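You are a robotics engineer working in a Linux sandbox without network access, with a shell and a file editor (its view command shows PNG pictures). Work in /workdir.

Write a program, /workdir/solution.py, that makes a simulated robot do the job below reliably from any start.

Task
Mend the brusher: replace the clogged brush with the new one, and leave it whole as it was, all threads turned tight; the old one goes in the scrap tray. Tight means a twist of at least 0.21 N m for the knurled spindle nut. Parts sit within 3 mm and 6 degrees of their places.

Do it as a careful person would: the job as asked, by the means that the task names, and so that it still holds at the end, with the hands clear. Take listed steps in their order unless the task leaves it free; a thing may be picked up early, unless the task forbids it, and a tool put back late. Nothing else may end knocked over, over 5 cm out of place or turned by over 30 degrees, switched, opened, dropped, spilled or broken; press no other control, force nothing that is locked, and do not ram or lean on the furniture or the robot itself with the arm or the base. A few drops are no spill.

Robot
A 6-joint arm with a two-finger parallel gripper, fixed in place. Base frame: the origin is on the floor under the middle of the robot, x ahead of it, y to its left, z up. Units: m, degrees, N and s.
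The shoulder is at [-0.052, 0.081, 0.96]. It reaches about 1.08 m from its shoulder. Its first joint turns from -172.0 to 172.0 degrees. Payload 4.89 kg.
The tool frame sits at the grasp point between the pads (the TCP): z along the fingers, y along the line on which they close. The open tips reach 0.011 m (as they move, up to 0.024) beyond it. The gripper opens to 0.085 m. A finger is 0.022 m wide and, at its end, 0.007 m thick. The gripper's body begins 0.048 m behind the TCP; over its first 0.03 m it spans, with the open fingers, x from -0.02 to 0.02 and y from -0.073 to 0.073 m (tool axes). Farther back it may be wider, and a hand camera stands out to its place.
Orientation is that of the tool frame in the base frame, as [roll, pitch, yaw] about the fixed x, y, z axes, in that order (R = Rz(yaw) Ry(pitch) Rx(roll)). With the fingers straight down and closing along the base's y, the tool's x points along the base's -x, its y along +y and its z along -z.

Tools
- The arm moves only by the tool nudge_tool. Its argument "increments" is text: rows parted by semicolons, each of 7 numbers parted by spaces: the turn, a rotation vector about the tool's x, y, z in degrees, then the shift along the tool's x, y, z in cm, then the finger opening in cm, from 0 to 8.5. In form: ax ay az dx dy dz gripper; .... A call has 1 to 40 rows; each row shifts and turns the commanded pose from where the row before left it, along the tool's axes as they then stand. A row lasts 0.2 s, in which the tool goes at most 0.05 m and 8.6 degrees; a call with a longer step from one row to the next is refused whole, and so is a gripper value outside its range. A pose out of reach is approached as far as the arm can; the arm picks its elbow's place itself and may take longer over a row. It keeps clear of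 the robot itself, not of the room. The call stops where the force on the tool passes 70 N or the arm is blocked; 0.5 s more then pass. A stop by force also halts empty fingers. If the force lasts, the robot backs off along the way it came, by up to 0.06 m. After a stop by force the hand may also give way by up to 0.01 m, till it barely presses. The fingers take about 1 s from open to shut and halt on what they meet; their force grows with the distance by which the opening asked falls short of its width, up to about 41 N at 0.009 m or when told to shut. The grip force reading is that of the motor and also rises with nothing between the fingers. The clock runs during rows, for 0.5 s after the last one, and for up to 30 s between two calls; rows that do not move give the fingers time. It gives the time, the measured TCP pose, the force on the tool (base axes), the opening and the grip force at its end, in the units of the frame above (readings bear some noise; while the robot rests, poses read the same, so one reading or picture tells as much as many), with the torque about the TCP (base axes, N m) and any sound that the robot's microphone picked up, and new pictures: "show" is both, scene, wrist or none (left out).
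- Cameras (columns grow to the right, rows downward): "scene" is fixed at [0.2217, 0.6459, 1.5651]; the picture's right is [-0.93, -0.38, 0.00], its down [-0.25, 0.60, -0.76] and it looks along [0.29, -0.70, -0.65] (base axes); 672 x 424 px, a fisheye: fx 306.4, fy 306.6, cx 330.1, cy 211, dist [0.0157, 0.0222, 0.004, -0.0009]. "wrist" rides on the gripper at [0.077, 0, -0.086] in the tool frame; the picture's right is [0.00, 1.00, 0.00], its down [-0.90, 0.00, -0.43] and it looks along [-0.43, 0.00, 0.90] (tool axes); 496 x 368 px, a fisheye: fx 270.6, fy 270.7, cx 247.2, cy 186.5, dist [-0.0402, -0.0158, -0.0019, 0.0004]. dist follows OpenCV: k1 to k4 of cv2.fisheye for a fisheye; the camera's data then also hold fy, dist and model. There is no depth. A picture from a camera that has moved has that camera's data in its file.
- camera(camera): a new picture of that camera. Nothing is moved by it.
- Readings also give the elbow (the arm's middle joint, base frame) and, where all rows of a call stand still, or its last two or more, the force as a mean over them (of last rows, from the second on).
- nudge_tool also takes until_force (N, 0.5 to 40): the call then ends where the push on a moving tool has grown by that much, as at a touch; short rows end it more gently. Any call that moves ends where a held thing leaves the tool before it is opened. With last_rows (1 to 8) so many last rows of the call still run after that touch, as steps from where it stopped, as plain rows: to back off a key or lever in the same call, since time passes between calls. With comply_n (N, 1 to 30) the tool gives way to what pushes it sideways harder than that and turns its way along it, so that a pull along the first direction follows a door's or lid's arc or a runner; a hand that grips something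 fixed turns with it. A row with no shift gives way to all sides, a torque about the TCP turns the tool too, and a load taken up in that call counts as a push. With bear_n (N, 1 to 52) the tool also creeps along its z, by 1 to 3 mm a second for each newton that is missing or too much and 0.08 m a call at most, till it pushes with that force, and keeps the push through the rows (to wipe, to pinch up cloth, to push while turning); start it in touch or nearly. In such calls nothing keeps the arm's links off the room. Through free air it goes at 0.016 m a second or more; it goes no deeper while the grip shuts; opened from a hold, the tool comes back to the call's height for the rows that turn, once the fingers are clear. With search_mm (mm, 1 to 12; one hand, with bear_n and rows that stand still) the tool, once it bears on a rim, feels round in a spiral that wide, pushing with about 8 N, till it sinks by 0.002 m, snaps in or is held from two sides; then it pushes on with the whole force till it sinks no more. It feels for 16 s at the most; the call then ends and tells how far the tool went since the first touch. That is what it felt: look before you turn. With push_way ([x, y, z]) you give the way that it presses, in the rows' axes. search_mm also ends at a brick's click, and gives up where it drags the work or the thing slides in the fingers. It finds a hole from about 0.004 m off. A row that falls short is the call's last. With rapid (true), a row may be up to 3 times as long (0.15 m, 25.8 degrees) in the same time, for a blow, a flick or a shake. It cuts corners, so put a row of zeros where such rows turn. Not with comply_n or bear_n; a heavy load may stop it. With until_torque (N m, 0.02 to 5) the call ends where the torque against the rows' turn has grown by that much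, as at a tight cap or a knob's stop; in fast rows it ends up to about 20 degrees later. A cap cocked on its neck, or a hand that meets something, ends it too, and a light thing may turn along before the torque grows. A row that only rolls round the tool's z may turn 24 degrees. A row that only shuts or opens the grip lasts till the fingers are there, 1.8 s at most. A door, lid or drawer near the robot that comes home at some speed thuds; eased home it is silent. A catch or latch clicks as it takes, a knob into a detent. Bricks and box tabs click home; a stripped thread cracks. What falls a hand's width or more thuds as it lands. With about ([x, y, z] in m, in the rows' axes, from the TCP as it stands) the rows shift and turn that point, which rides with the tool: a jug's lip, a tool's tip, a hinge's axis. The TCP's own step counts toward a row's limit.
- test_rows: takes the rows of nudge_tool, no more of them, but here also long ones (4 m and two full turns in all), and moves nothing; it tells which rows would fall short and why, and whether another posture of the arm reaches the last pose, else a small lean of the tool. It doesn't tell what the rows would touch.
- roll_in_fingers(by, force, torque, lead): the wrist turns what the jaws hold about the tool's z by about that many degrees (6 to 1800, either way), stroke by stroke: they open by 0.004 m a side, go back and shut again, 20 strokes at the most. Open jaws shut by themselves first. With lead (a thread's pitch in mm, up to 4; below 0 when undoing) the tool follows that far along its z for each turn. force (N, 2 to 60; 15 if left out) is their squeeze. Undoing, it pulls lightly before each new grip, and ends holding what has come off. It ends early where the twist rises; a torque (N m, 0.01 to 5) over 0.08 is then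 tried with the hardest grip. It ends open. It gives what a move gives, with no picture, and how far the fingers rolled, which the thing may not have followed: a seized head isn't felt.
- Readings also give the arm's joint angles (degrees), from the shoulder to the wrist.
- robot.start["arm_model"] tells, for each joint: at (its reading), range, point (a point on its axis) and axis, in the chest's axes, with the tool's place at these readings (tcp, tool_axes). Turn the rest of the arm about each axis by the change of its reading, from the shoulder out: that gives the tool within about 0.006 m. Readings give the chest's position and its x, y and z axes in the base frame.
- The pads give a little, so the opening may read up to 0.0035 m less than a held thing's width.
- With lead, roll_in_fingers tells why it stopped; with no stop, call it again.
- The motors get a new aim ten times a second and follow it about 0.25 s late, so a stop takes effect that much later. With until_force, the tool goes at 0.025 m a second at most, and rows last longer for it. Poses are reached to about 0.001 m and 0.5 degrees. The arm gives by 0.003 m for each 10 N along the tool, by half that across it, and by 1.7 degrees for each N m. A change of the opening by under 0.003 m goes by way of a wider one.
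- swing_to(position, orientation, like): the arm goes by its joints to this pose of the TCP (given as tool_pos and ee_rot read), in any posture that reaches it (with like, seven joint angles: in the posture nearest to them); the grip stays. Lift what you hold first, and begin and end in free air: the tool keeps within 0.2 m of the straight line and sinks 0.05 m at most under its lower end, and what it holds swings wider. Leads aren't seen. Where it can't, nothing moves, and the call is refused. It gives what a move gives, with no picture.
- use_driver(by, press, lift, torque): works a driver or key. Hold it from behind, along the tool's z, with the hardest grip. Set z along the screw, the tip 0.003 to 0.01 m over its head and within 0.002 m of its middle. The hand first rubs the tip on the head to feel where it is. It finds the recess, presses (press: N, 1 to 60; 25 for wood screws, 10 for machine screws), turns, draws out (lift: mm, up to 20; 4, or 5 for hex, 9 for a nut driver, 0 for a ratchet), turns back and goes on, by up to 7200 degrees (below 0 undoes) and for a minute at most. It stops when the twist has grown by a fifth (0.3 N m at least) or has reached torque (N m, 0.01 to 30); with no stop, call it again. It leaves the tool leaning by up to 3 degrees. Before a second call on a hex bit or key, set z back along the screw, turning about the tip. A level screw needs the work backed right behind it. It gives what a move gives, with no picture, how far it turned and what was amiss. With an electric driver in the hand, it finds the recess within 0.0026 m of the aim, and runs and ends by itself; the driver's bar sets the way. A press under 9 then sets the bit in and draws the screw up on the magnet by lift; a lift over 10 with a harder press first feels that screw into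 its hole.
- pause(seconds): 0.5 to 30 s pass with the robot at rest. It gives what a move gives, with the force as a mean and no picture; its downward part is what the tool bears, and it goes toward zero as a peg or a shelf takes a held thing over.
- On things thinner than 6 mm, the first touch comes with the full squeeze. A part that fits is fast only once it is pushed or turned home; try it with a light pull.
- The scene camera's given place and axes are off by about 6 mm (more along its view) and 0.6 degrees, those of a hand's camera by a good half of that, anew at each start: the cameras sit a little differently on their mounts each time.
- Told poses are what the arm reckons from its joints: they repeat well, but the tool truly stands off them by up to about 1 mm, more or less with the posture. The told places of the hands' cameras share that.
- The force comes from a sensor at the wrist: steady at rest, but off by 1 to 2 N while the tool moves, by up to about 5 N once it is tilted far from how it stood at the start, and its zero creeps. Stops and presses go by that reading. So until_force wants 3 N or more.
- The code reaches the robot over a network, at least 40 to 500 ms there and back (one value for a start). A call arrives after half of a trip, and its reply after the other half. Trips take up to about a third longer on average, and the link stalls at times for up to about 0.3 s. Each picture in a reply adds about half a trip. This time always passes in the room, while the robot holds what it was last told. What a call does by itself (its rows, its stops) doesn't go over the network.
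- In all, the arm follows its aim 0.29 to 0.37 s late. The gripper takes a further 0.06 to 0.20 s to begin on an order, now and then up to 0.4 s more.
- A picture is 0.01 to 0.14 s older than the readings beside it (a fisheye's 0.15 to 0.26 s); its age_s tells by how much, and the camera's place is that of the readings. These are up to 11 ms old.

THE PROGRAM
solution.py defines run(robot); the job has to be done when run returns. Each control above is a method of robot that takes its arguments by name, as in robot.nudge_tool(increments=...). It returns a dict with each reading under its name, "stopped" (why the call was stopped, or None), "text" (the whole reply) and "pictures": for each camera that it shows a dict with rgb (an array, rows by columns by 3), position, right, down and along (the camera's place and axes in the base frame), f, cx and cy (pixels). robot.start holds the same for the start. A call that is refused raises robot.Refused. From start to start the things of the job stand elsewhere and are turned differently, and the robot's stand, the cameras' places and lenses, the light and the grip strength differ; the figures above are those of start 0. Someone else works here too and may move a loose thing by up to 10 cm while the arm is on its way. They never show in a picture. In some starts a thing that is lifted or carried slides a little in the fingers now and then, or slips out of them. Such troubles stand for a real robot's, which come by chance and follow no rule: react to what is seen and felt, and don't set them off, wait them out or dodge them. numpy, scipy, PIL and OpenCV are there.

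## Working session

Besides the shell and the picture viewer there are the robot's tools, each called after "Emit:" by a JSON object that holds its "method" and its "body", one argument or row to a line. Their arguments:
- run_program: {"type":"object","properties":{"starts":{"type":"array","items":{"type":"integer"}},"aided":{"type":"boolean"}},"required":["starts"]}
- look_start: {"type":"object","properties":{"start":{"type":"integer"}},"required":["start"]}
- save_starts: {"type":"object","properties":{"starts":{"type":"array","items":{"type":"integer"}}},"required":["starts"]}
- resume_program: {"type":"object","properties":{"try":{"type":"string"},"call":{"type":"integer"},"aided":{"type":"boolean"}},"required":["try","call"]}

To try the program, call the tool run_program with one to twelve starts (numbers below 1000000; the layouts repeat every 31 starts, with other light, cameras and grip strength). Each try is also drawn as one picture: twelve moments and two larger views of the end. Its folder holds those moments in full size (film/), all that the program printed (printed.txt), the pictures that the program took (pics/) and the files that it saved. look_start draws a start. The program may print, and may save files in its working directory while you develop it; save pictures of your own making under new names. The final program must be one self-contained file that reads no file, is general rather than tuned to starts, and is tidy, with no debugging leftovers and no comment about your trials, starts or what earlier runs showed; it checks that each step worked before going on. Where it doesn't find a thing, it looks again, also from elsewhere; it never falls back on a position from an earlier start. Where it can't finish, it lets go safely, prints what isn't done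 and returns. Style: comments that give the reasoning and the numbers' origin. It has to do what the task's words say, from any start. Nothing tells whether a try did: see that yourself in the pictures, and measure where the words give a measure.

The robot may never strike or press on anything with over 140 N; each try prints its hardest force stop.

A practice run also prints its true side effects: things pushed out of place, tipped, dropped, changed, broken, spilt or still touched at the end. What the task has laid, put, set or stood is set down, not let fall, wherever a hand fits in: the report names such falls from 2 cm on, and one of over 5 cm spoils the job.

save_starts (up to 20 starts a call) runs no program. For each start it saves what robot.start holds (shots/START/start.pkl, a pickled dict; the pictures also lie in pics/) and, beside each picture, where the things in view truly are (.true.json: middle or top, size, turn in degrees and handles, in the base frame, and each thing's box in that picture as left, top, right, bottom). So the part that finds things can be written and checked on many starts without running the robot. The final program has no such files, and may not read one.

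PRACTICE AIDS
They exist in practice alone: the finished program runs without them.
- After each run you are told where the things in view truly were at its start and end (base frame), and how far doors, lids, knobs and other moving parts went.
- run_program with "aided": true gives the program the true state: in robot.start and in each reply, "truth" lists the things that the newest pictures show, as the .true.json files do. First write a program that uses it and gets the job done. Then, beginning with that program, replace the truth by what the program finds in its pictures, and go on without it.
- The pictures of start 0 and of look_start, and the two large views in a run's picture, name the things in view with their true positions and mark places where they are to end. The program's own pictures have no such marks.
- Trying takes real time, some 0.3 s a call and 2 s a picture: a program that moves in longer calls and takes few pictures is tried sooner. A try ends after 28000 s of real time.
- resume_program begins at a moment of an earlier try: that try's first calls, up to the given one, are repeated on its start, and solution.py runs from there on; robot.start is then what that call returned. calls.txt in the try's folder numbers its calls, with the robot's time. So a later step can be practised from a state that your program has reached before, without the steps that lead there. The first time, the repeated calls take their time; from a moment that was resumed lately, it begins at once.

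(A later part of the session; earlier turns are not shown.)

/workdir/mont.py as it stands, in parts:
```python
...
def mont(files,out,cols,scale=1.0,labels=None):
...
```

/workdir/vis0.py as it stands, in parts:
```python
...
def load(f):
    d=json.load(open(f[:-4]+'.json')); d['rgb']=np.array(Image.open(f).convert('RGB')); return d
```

```bash
cd /workdir && ls && cat lib0.py && cat vis0.py && cat mont.py && ls runs && nproc && free -g
```

```text
lib0.py
lst.py
mont.py
pics
runs
shots
solution.py
start0
tmp
vis0.py
import numpy as np, cv2
from scipy.spatial.transform import Rotation as Rot
def down(yaw, tilt=0.0):
    """tool orientation; yaw = the heading in which the wrist camera looks"""
    R=Rot.from_euler('xyz',[180,0,180+yaw],degrees=True).as_matrix()
    return R@Rot.from_euler('y',-tilt,degrees=True).as_matrix()
class Arm:
    def __init__(s,robot):
        s.r=robot; s.last=robot.start; s.gap=8.5
    @property
    def p(s): return np.array(s.last['tool_pos'])
    @property
    def R(s): return Rot.from_euler('xyz',s.last['ee_rot'],degrees=True).as_matrix()
    def rows(s,p,R=None,step=0.04,astep=8,gap=None,p0=None,R0=None):
        p0=s.p if p0 is None else p0; R0=s.R if R0 is None else R0
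        R=R0 if R is None else R
        if gap is not None: s.gap=gap
        rv=Rot.from_matrix(R0.T@R).as_rotvec()
        d=np.array(p)-p0
        n=max(1,int(np.ceil(max(np.linalg.norm(d)/step,np.degrees(np.linalg.norm(rv))/astep))))
        out=[];Rc=R0
        for i in range(n):
            out.append([*np.degrees(rv/n),*(Rc.T@d/n*100),s.gap])
            Rc=Rc@Rot.from_rotvec(rv/n).as_matrix()
        return out
    def send(s,rows,**k):
        s.last=s.r.nudge_tool(increments='; '.join(' '.join(f'{v:.4f}' for v in r) for r in rows),**k)
        return s.last
    def move(s,p,R=None,step=0.04,astep=8,gap=None,**k):
        return s.send(s.rows(p,R,step,astep,gap),**k)
    def say(s,tag=''):
        print(tag,s.last['text'].replace('\n',' | '))
def brief(r):
    return ' | '.join(l for l in r['text'].split('\n') if not l.startswith(('chest','elbow','joint')))
def truth(robot,names=('knurled spindle nut','clamp flange','clogged brush','new brush')):
    r=robot.camera(camera='wrist')
    for t in r['truth']:
        if t['name'] in names: print('    T',t['name'],t['centre'],t['yaw'],t['tilt'])
    return r
Z=np.array([0,0,1.])
class Arm2(Arm):
    def __init__(s,robot):
        super().__init__(robot); s.cp,s.cR=s.p,s.R
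    def go(s,p,R=None,extra=0,step=0.04,astep=8,gap=None,**k):
        R=s.cR if R is None else R
        rows=s.rows(p,R,step,astep,gap,p0=s.cp,R0=s.cR)+[[0]*6+[s.gap]]*extra
        s.send(rows,**k); s.cp,s.cR=np.array(p,float),R
        if s.last['stopped']: s.cp,s.cR=s.p,s.R
        return s.last
    def roll(s,deg,dz=0,per=24,extra=0,**k):
        n=int(np.ceil(abs(deg)/per))
        s.send([[0,0,deg/n,0,0,dz*100/n,s.gap]]*n+[[0]*6+[s.gap]]*extra,**k)
        s.cp=s.cp+s.cR[:,2]*dz; s.cR=s.cR@Rot.from_euler('z',deg,degrees=True).as_matrix()
        if s.last['stopped']: s.cp,s.cR=s.p,s.R
        return s.last
    def grip(s,g):
        s.gap=g; return s.send([[0]*6+[g]])
    def show(s,tag=''):
        r=s.last
        print(f"{tag:10s} t={r['clock']} p={r['tool_pos']} err",np.round((s.p-s.cp)*1000,1),np.round(np.degrees(Rot.from_matrix(s.R@s.cR.T).as_rotvec()),1),'F',r['force'],'T',r['ft_torque'],'gap',r['finger_gap'],r['finger_force'],'j6',r['joint angles'][-1],(r['stopped'] or '')[:70],[ (k,r[k]) for k in r if not k.startswith('stopped') and k not in ('stopped','text','clock','tool_pos','ee_rot','force','ft_torque','finger_gap','finger_force','joint angles','elbow','chest position','chest axes','truth','pictures','mean force',"joints allow a turn about the tool's z of")] or '')
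import numpy as np, cv2, pickle, json, glob
from PIL import Image
class View:
    def __init__(s,pic):
        s.rgb=pic['rgb'].astype(np.float32); s.c=np.array(pic['position'],float)
        A=np.array([pic['right'],pic['down'],pic['along']],float)
        u,_,vt=np.linalg.svd(A); s.A=u@vt
        s.f=np.array([pic['f'],pic['fy']]); s.o=np.array([pic['cx'],pic['cy']]); s.k=np.array(pic['dist'])
    def proj(s,P):
        q=(P-s.c)@s.A.T; r=np.hypot(q[...,0],q[...,1])+1e-12; t=np.arctan2(r,q[...,2]); t2=t*t
        td=t*(1+t2*(s.k[0]+t2*(s.k[1]+t2*(s.k[2]+t2*s.k[3]))))
        return q[...,:2]*(td/r)[...,None]*s.f+s.o
    def top(s,c,half,res):
        g=np.arange(-half,half+res/2,res); X,Y=np.meshgrid(c[0]+g,c[1]+g)
        uv=s.proj(np.stack([X,Y,np.full_like(X,c[2])],-1)).astype(np.float32)
        return cv2.remap(s.rgb,uv[...,0],uv[...,1],cv2.INTER_CUBIC)
def load(f):
    d=json.load(open(f[:-4]+'.json')); d['rgb']=np.array(Image.open(f).convert('RGB')); return d
import sys
from PIL import Image, ImageDraw
def mont(files,out,cols,scale=1.0,labels=None):
    ims=[Image.open(f).convert('RGB') if isinstance(f,str) else Image.fromarray(f) for f in files]
    w=int(max(i.width for i in ims)*scale);h=int(max(i.height for i in ims)*scale)
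    rows=(len(ims)+cols-1)//cols
    M=Image.new('RGB',(w*cols,h*rows))
    for k,i in enumerate(ims):
        i=i.resize((int(i.width*scale),int(i.height*scale)),Image.LANCZOS)
        ImageDraw.Draw(i).text((3,3),str(labels[k]) if labels else str(k),fill=(255,255,0))
        M.paste(i,((k%cols)*w,(k//cols)*h))
    M.save(out)
if __name__=='__main__':
    mont(sys.argv[4:],sys.argv[1],int(sys.argv[2]),float(sys.argv[3]))
002_start1
004_start0
005_start0
006_start0
007_start0
008_start0
009_start0
010_start0
011_start1
011_start10
011_start13
011_start15
011_start18
011_start2
011_start21
011_start4
011_start5
011_start6
011_start8
011_start9
012_start0
2
               total        used        free      shared  buff/cache   available
Mem:               3           0           3           0           0           3
Swap:              0           0           0
```

View /workdir/start0/pics/000_wrist.png

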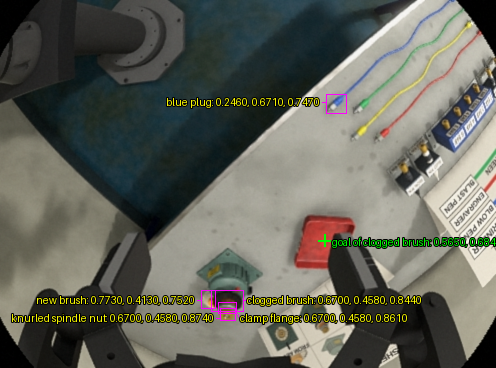

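View /workdir/start0/pics/000_scene.png

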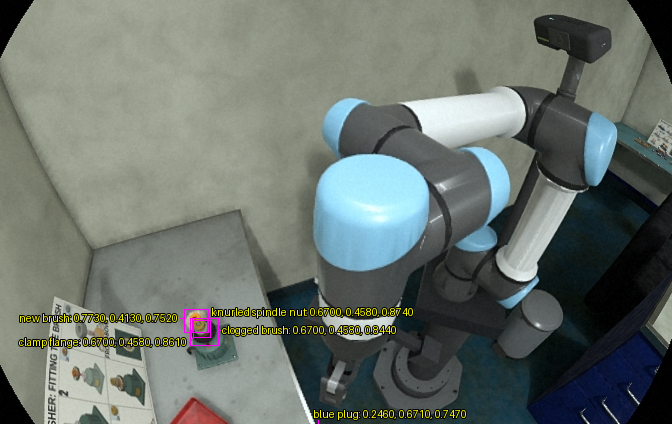

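```bash
cd /workdir && cat > tmp/a.py <<'E'
import pickle,json,glob,numpy as np,sys
sys.path.insert(0,'/workdir')
from mont import mont
s=pickle.load(open('shots/0/start.pkl','rb'))
print(s.keys()); print({k:v for k,v in s['pictures']['wrist'].items() if k!='rgb'})
print(s['arm_model'])
print(glob.glob('shots/0/*'),glob.glob('shots/0/pics/*'))
ims=[];ims2=[]
for i in range(31):
    s=pickle.load(open(f'shots/{i}/start.pkl','rb'))
    ims.append(s['pictures']['wrist']['rgb']);ims2.append(s['pictures']['scene']['rgb'])
mont(ims,'tmp/w.png',6,0.65)
mont(ims2,'tmp/s.png',6,0.48)
E
python3 tmp/a.py; cat shots/0/pics/*wrist*.true.json | head -c 2500
```

```text
dict_keys(['stopped', 'text', 'clock', 'tool_pos', 'ee_rot', 'force', 'ft_torque', 'finger_gap', 'finger_force', 'joint angles', 'elbow', 'chest position', 'chest axes', 'pictures', 'arm_model'])
{'position': array([0.1806, 0.499 , 1.2476]), 'right': array([6.0e-04, 1.0e+00, 1.9e-03]), 'down': array([ 0.9023, -0.0014,  0.4312]), 'along': array([ 0.4312,  0.0015, -0.9023]), 'f': 270.6, 'cx': 247.2, 'cy': 186.5, 'fy': 270.7, 'dist': array([-0.0402, -0.0158, -0.0019,  0.0004]), 'model': 'fisheye', 'age_s': 0.241}
{'at': [53.96, 3.64, 0.0, 83.56, 87.28, 89.98, 53.99], 'range': [[-170.0, 170.0], [-95.0, 112.0], [0.0, 0.0], [2.0, 164.0], [-66.0, 273.0], [-170.0, 170.0], [-175.0, 175.0]], 'point': [[0.06, 0.0, 0.0], [-0.0516, 0.0812, 0.0], [-0.0516, 0.0812, 0.0], [0.0702, 0.0259, 0.4241], [0.3006, 0.3425, 0.4433], [0.1979, 0.4173, 0.4433], [0.2567, 0.4983, 0.3434]], 'axis': [[0.0, 0.0, 1.0], [-0.8086, 0.5883, 0.0], [0.0, 0.0, 0.0], [-0.8086, 0.5883, 0.0], [0.8086, -0.5883, 0.0], [-0.5883, -0.8086, -0.0014], [0.0005, 0.0013, -1.0]], 'slides': [False, False, False, False, False, False, False], 'tcp': [0.2568, 0.4984, 0.2014], 'tool_axes':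 [[-1.0, 0.0005, -0.0005], [0.0005, 1.0, 0.0013], [0.0005, 0.0013, -1.0]]}
['shots/0/start.pkl', 'shots/0/pics'] ['shots/0/pics/000_wrist.true.json', 'shots/0/pics/000_scene.png', 'shots/0/pics/000_wrist.json', 'shots/0/pics/000_scene.json', 'shots/0/pics/000_scene.true.json', 'shots/0/pics/000_wrist.png']
{"time_s": 0.0, "things": [{"name": "new brush", "centre": [0.773, 0.413, 0.752], "size": [0.071, 0.071, 0.024], "yaw": -49.0, "tilt": 0, "foot_top_z": [0.74, 0.764], "box": [201, 290, 215, 308]}, {"name": "clamp flange", "centre": [0.67, 0.458, 0.861], "size": [0.04, 0.038, 0.01], "yaw": -45.0, "tilt": 0, "foot_top_z": [0.856, 0.866], "box": [218, 302, 236, 313]}, {"name": "knurled spindle nut", "centre": [0.67, 0.458, 0.874], "size": [0.032, 0.03, 0.017], "yaw": -45.0, "tilt": 0, "foot_top_z": [0.866, 0.883], "box": [220, 308, 235, 320]}, {"name": "clogged brush", "centre": [0.67, 0.458, 0.844], "size": [0.071, 0.071, 0.024], "yaw": -45.0, "tilt": 0, "foot_top_z": [0.832, 0.856], "box": [211, 290, 243, 311]}, {"name": "scrap tray", "top": [0.565, 0.684, 0.744], "size": [0.13, 0.11], "yaw": -6.0}, {"name": "blue plug", "centre": [0.246, 0.671, 0.747], "size": [0.014, 0.016, 0.044], "yaw": -45.0, "tilt": 90, "foot_top_z": [0.74, 0.754], "box": [326, 94, 346, 113]}]}
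```

View /workdir/tmp/w.png

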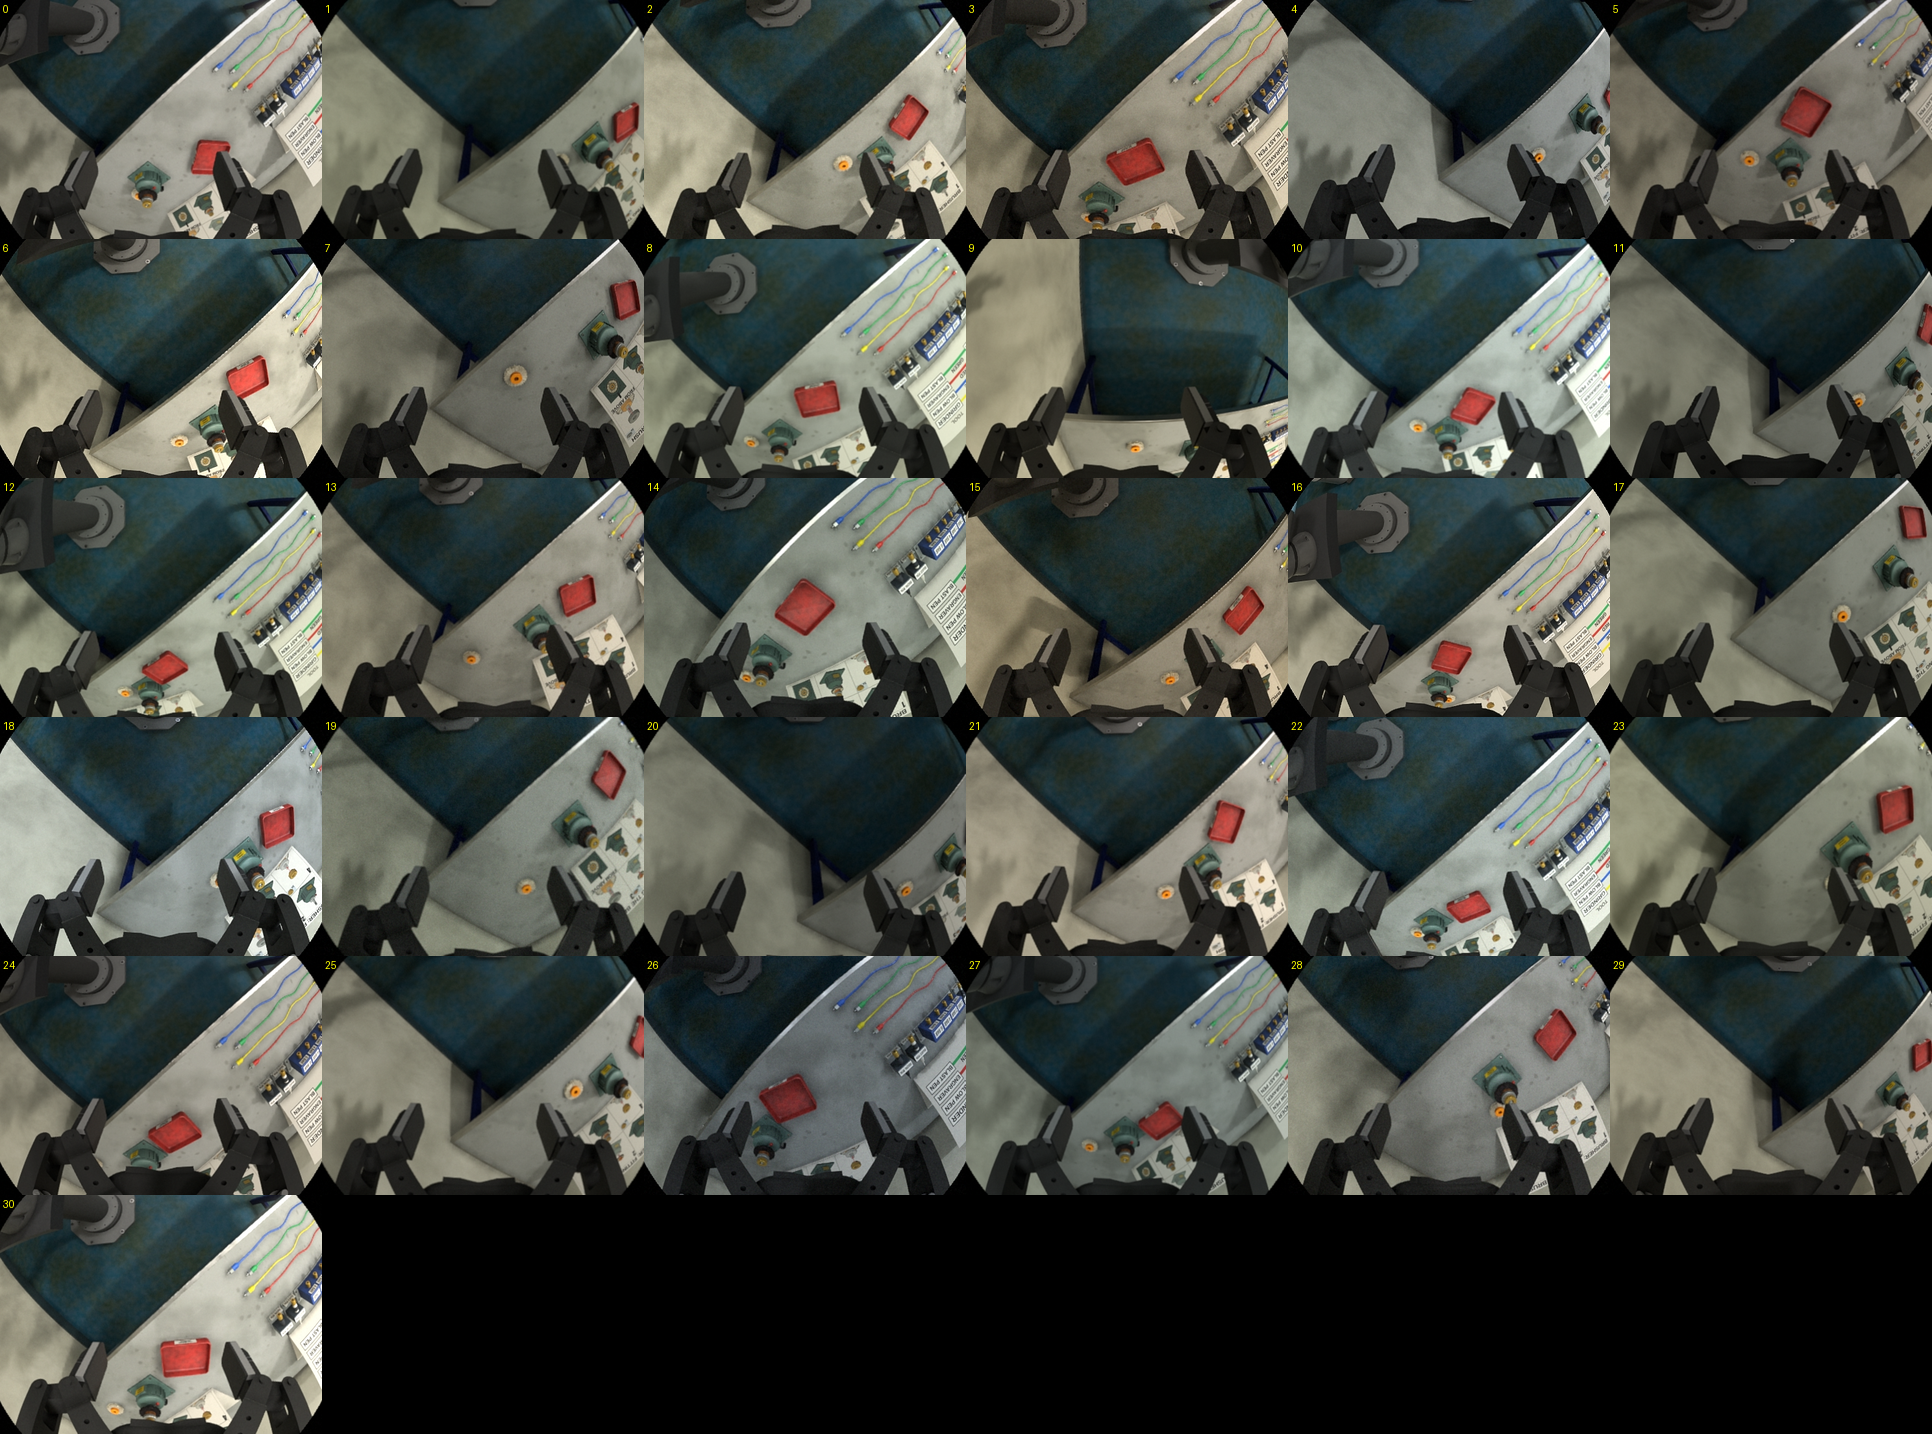

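```bash
cd /workdir && cat > tmp/a.py <<'E'
import pickle,json,glob,numpy as np,sys
sys.path.insert(0,'/workdir')
from mont import mont
ims=[];lab=[]
for i in (1,9,15):
    log,T=pickle.load(open(f'runs/011_start{i}/data.pkl','rb'))
    print(i,T)
    for tag,p,r in log:
        ims.append(p['rgb']);lab.append(f'{i} {tag}')
        if i==1: print(tag,r if not isinstance(r,dict) else (r.get('tool_pos'),r.get('ee_rot')))
mont(ims,'tmp/w.png',7,0.56,lab)
E
python3 tmp/a.py
```

```text
1 {'new brush': {'name': 'new brush', 'centre': [0.846, 0.306, 0.752], 'size': [0.071, 0.071, 0.024], 'yaw': 73.0, 'tilt': 0, 'foot_top_z': [0.74, 0.764]}, 'clamp flange': {'name': 'clamp flange', 'centre': [0.776, 0.423, 0.861], 'size': [0.04, 0.038, 0.01], 'yaw': -45.0, 'tilt': 0, 'foot_top_z': [0.856, 0.866]}, 'knurled spindle nut': {'name': 'knurled spindle nut', 'centre': [0.776, 0.423, 0.874], 'size': [0.032, 0.03, 0.017], 'yaw': -45.0, 'tilt': 0, 'foot_top_z': [0.866, 0.883]}, 'clogged brush': {'name': 'clogged brush', 'centre': [0.776, 0.423, 0.844], 'size': [0.071, 0.071, 0.024], 'yaw': -45.0, 'tilt': 0, 'foot_top_z': [0.832, 0.856]}, 'scrap tray': {'name': 'scrap tray', 'centre': [0.689, 0.578, 0.755], 'size': [0.14, 0.12, 0.03], 'yaw': -65.0, 'tilt': 0, 'foot_top_z': [0.74, 0.77]}, 'leaflet': {'name': 'leaflet', 'centre': [0.965, 0.661, 0.873], 'size': [0.42, 0.193, 0.265], 'yaw': -28.0, 'tilt': 0, 'foot_top_z': [0.74, 1.005]}, 'yellow plug': {'name': 'yellow plug', 'centre': [0.409, 0.692, 0.747], 'size': [0.014, 0.016, 0.044], 'yaw': -45.0, 'tilt': 90, 'foot_top_z': [0.74, 0.754]}, 'blue plug': {'name': 'blue plug', 'centre': [0.352, 0.635, 0.747], 'size': [0.014, 0.016, 0.044], 'yaw': -45.0, 'tilt': 90, 'foot_top_z': [0.74, 0.754]}, 'red plug': {'name': 'red plug', 'centre': [0.409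, 0.748, 0.747], 'size': [0.014, 0.016, 0.044], 'yaw': -45.0, 'tilt': 90, 'foot_top_z': [0.74, 0.754]}, 'green plug': {'name': 'green plug', 'centre': [0.352, 0.692, 0.747], 'size': [0.014, 0.016, 0.044], 'yaw': -45.0, 'tilt': 90, 'foot_top_z': [0.74, 0.754]}}
pan0 ([0.5592, 0.0423, 1.0906], [-179.8, 24.8, -175.6])
pan50 ([0.5595, 0.0424, 1.091], [179.9, 24.9, -125.8])
pan-50 ([0.5594, 0.0421, 1.091], [179.8, 25.2, 134.3])
near ([0.6697, 0.3659, 1.1002], [-179.9, 0.0, -151.4])
survey ([0.7782, 0.4241, 1.0994], [-179.9, 0.2, -151.5])
high ([0.7083, 0.3861, 0.9901], [180.0, 0.2, -151.5])
cal0 ([0.7085, 0.3861, 0.9189], [180.0, 0.1, -151.5])
cal1 ([0.7083, 0.3859, 0.9189], [179.8, -0.2, 88.4])
cal2 ([0.7083, 0.386, 0.9188], [-179.7, 0.0, -31.3])
high2 ([0.7082, 0.3864, 0.9897], [-179.7, -0.1, -31.4])Traceback (most recent call last):
  File "/workdir/tmp/a.py", line 9, in <module>
    ims.append(p['rgb']);lab.append(f'{i} {tag}')
               ~^^^^^^^
TypeError: 'NoneType' object is not subscriptable
```

View /workdir/tmp/w.png

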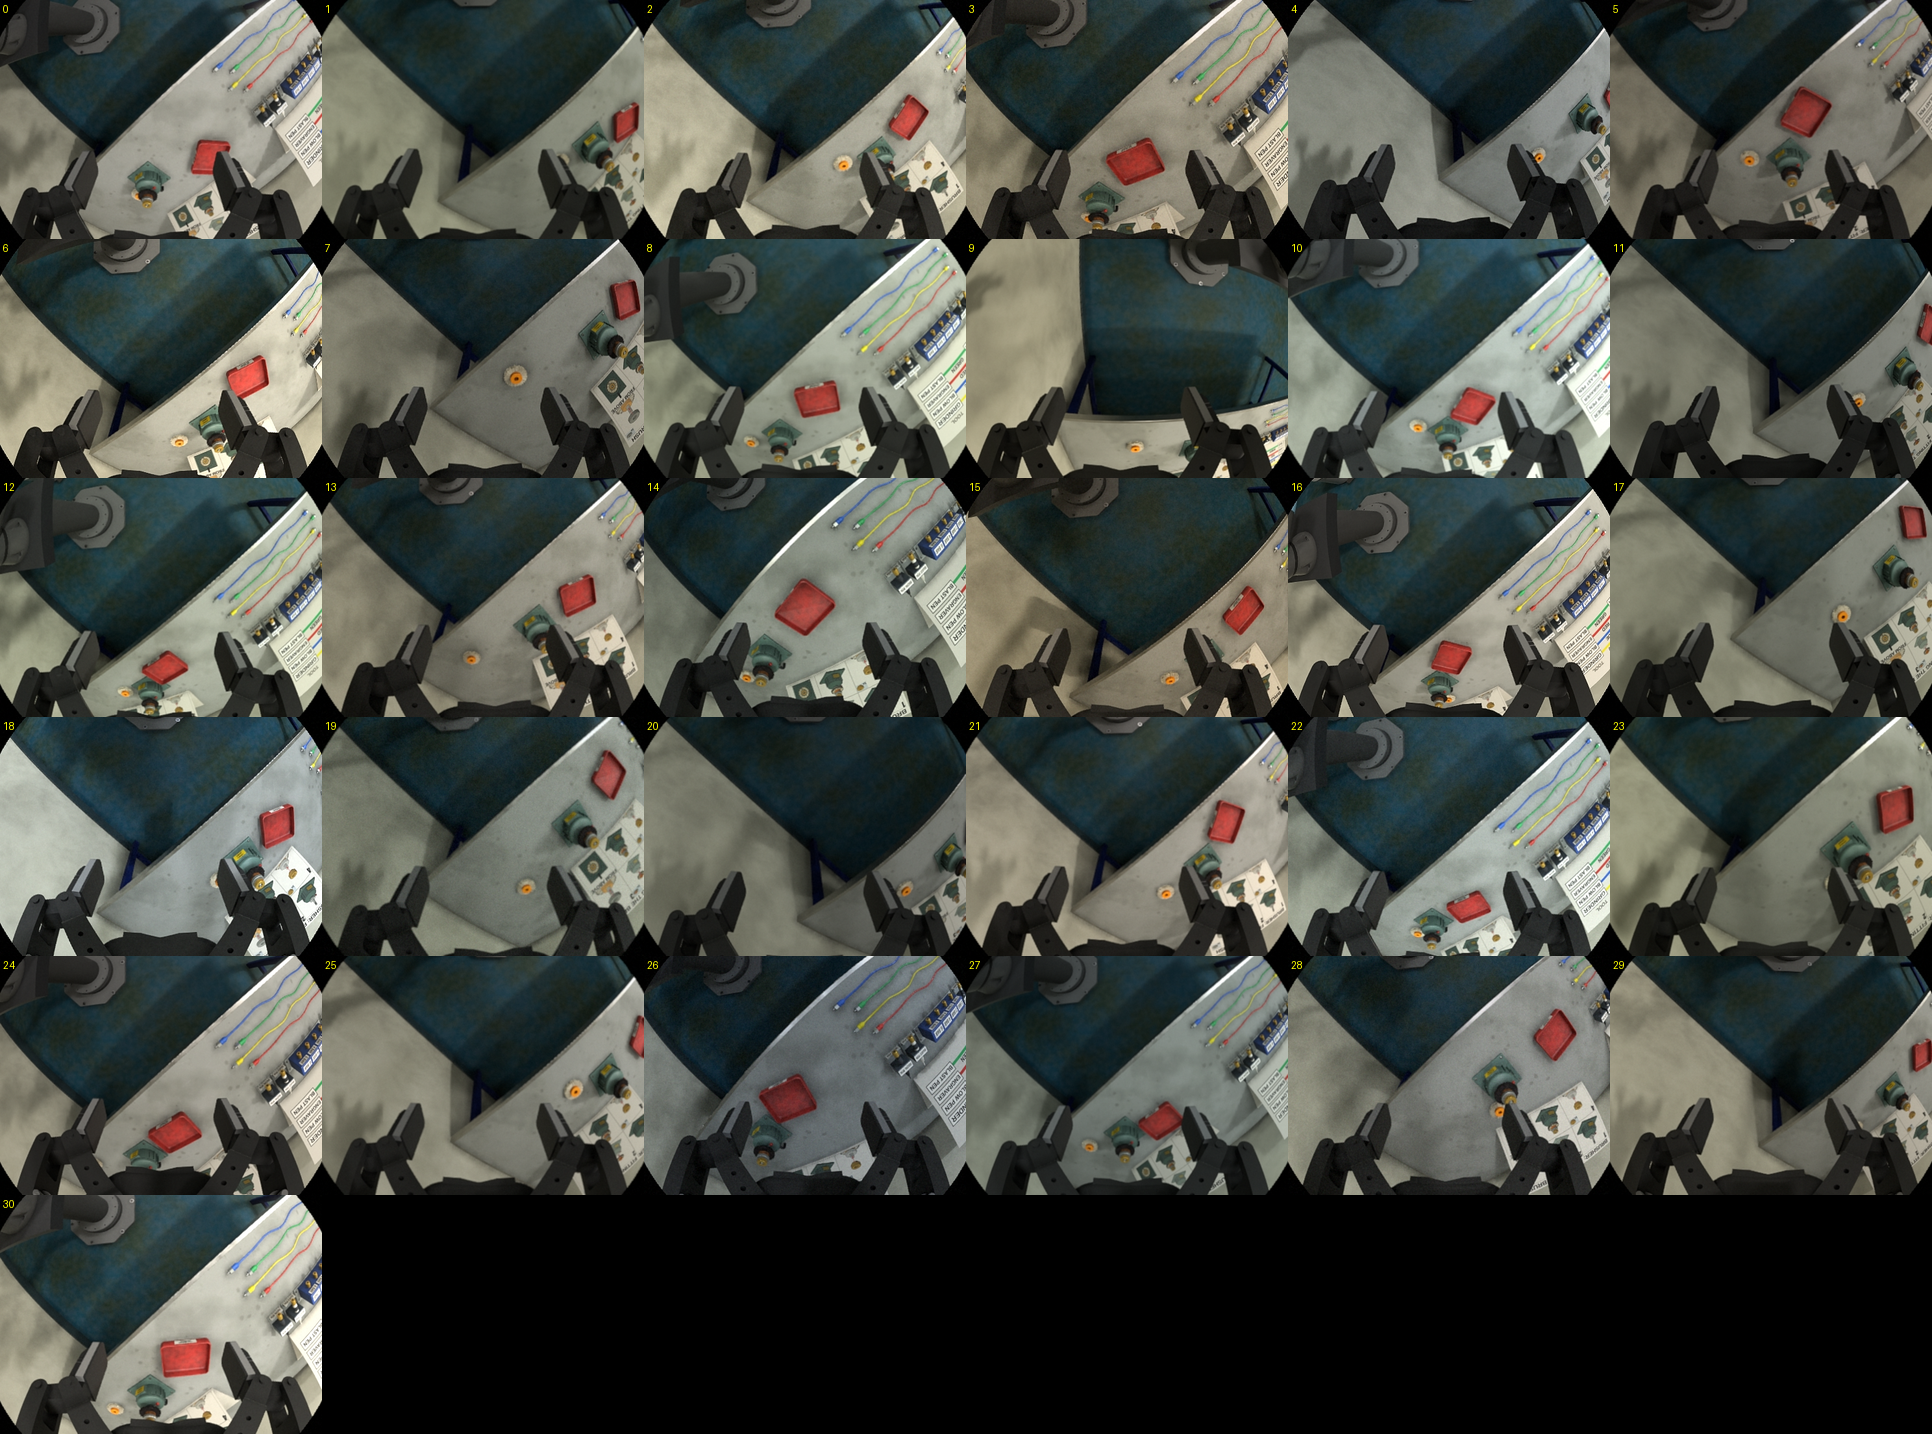

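```bash
cd /workdir && cat > tmp/a.py <<'E'
import pickle,json,glob,numpy as np,sys
sys.path.insert(0,'/workdir')
from mont import mont
ims=[];lab=[]
for i in (9,15):
    log,T=pickle.load(open(f'runs/011_start{i}/data.pkl','rb'))
    for tag,p,r in log:
        if p is None: continue
        ims.append(p['rgb']);lab.append(f'{i} {tag}')
mont(ims,'tmp/w2.png',5,0.7,lab)
E
python3 tmp/a.py
```

```text
(no output)
```

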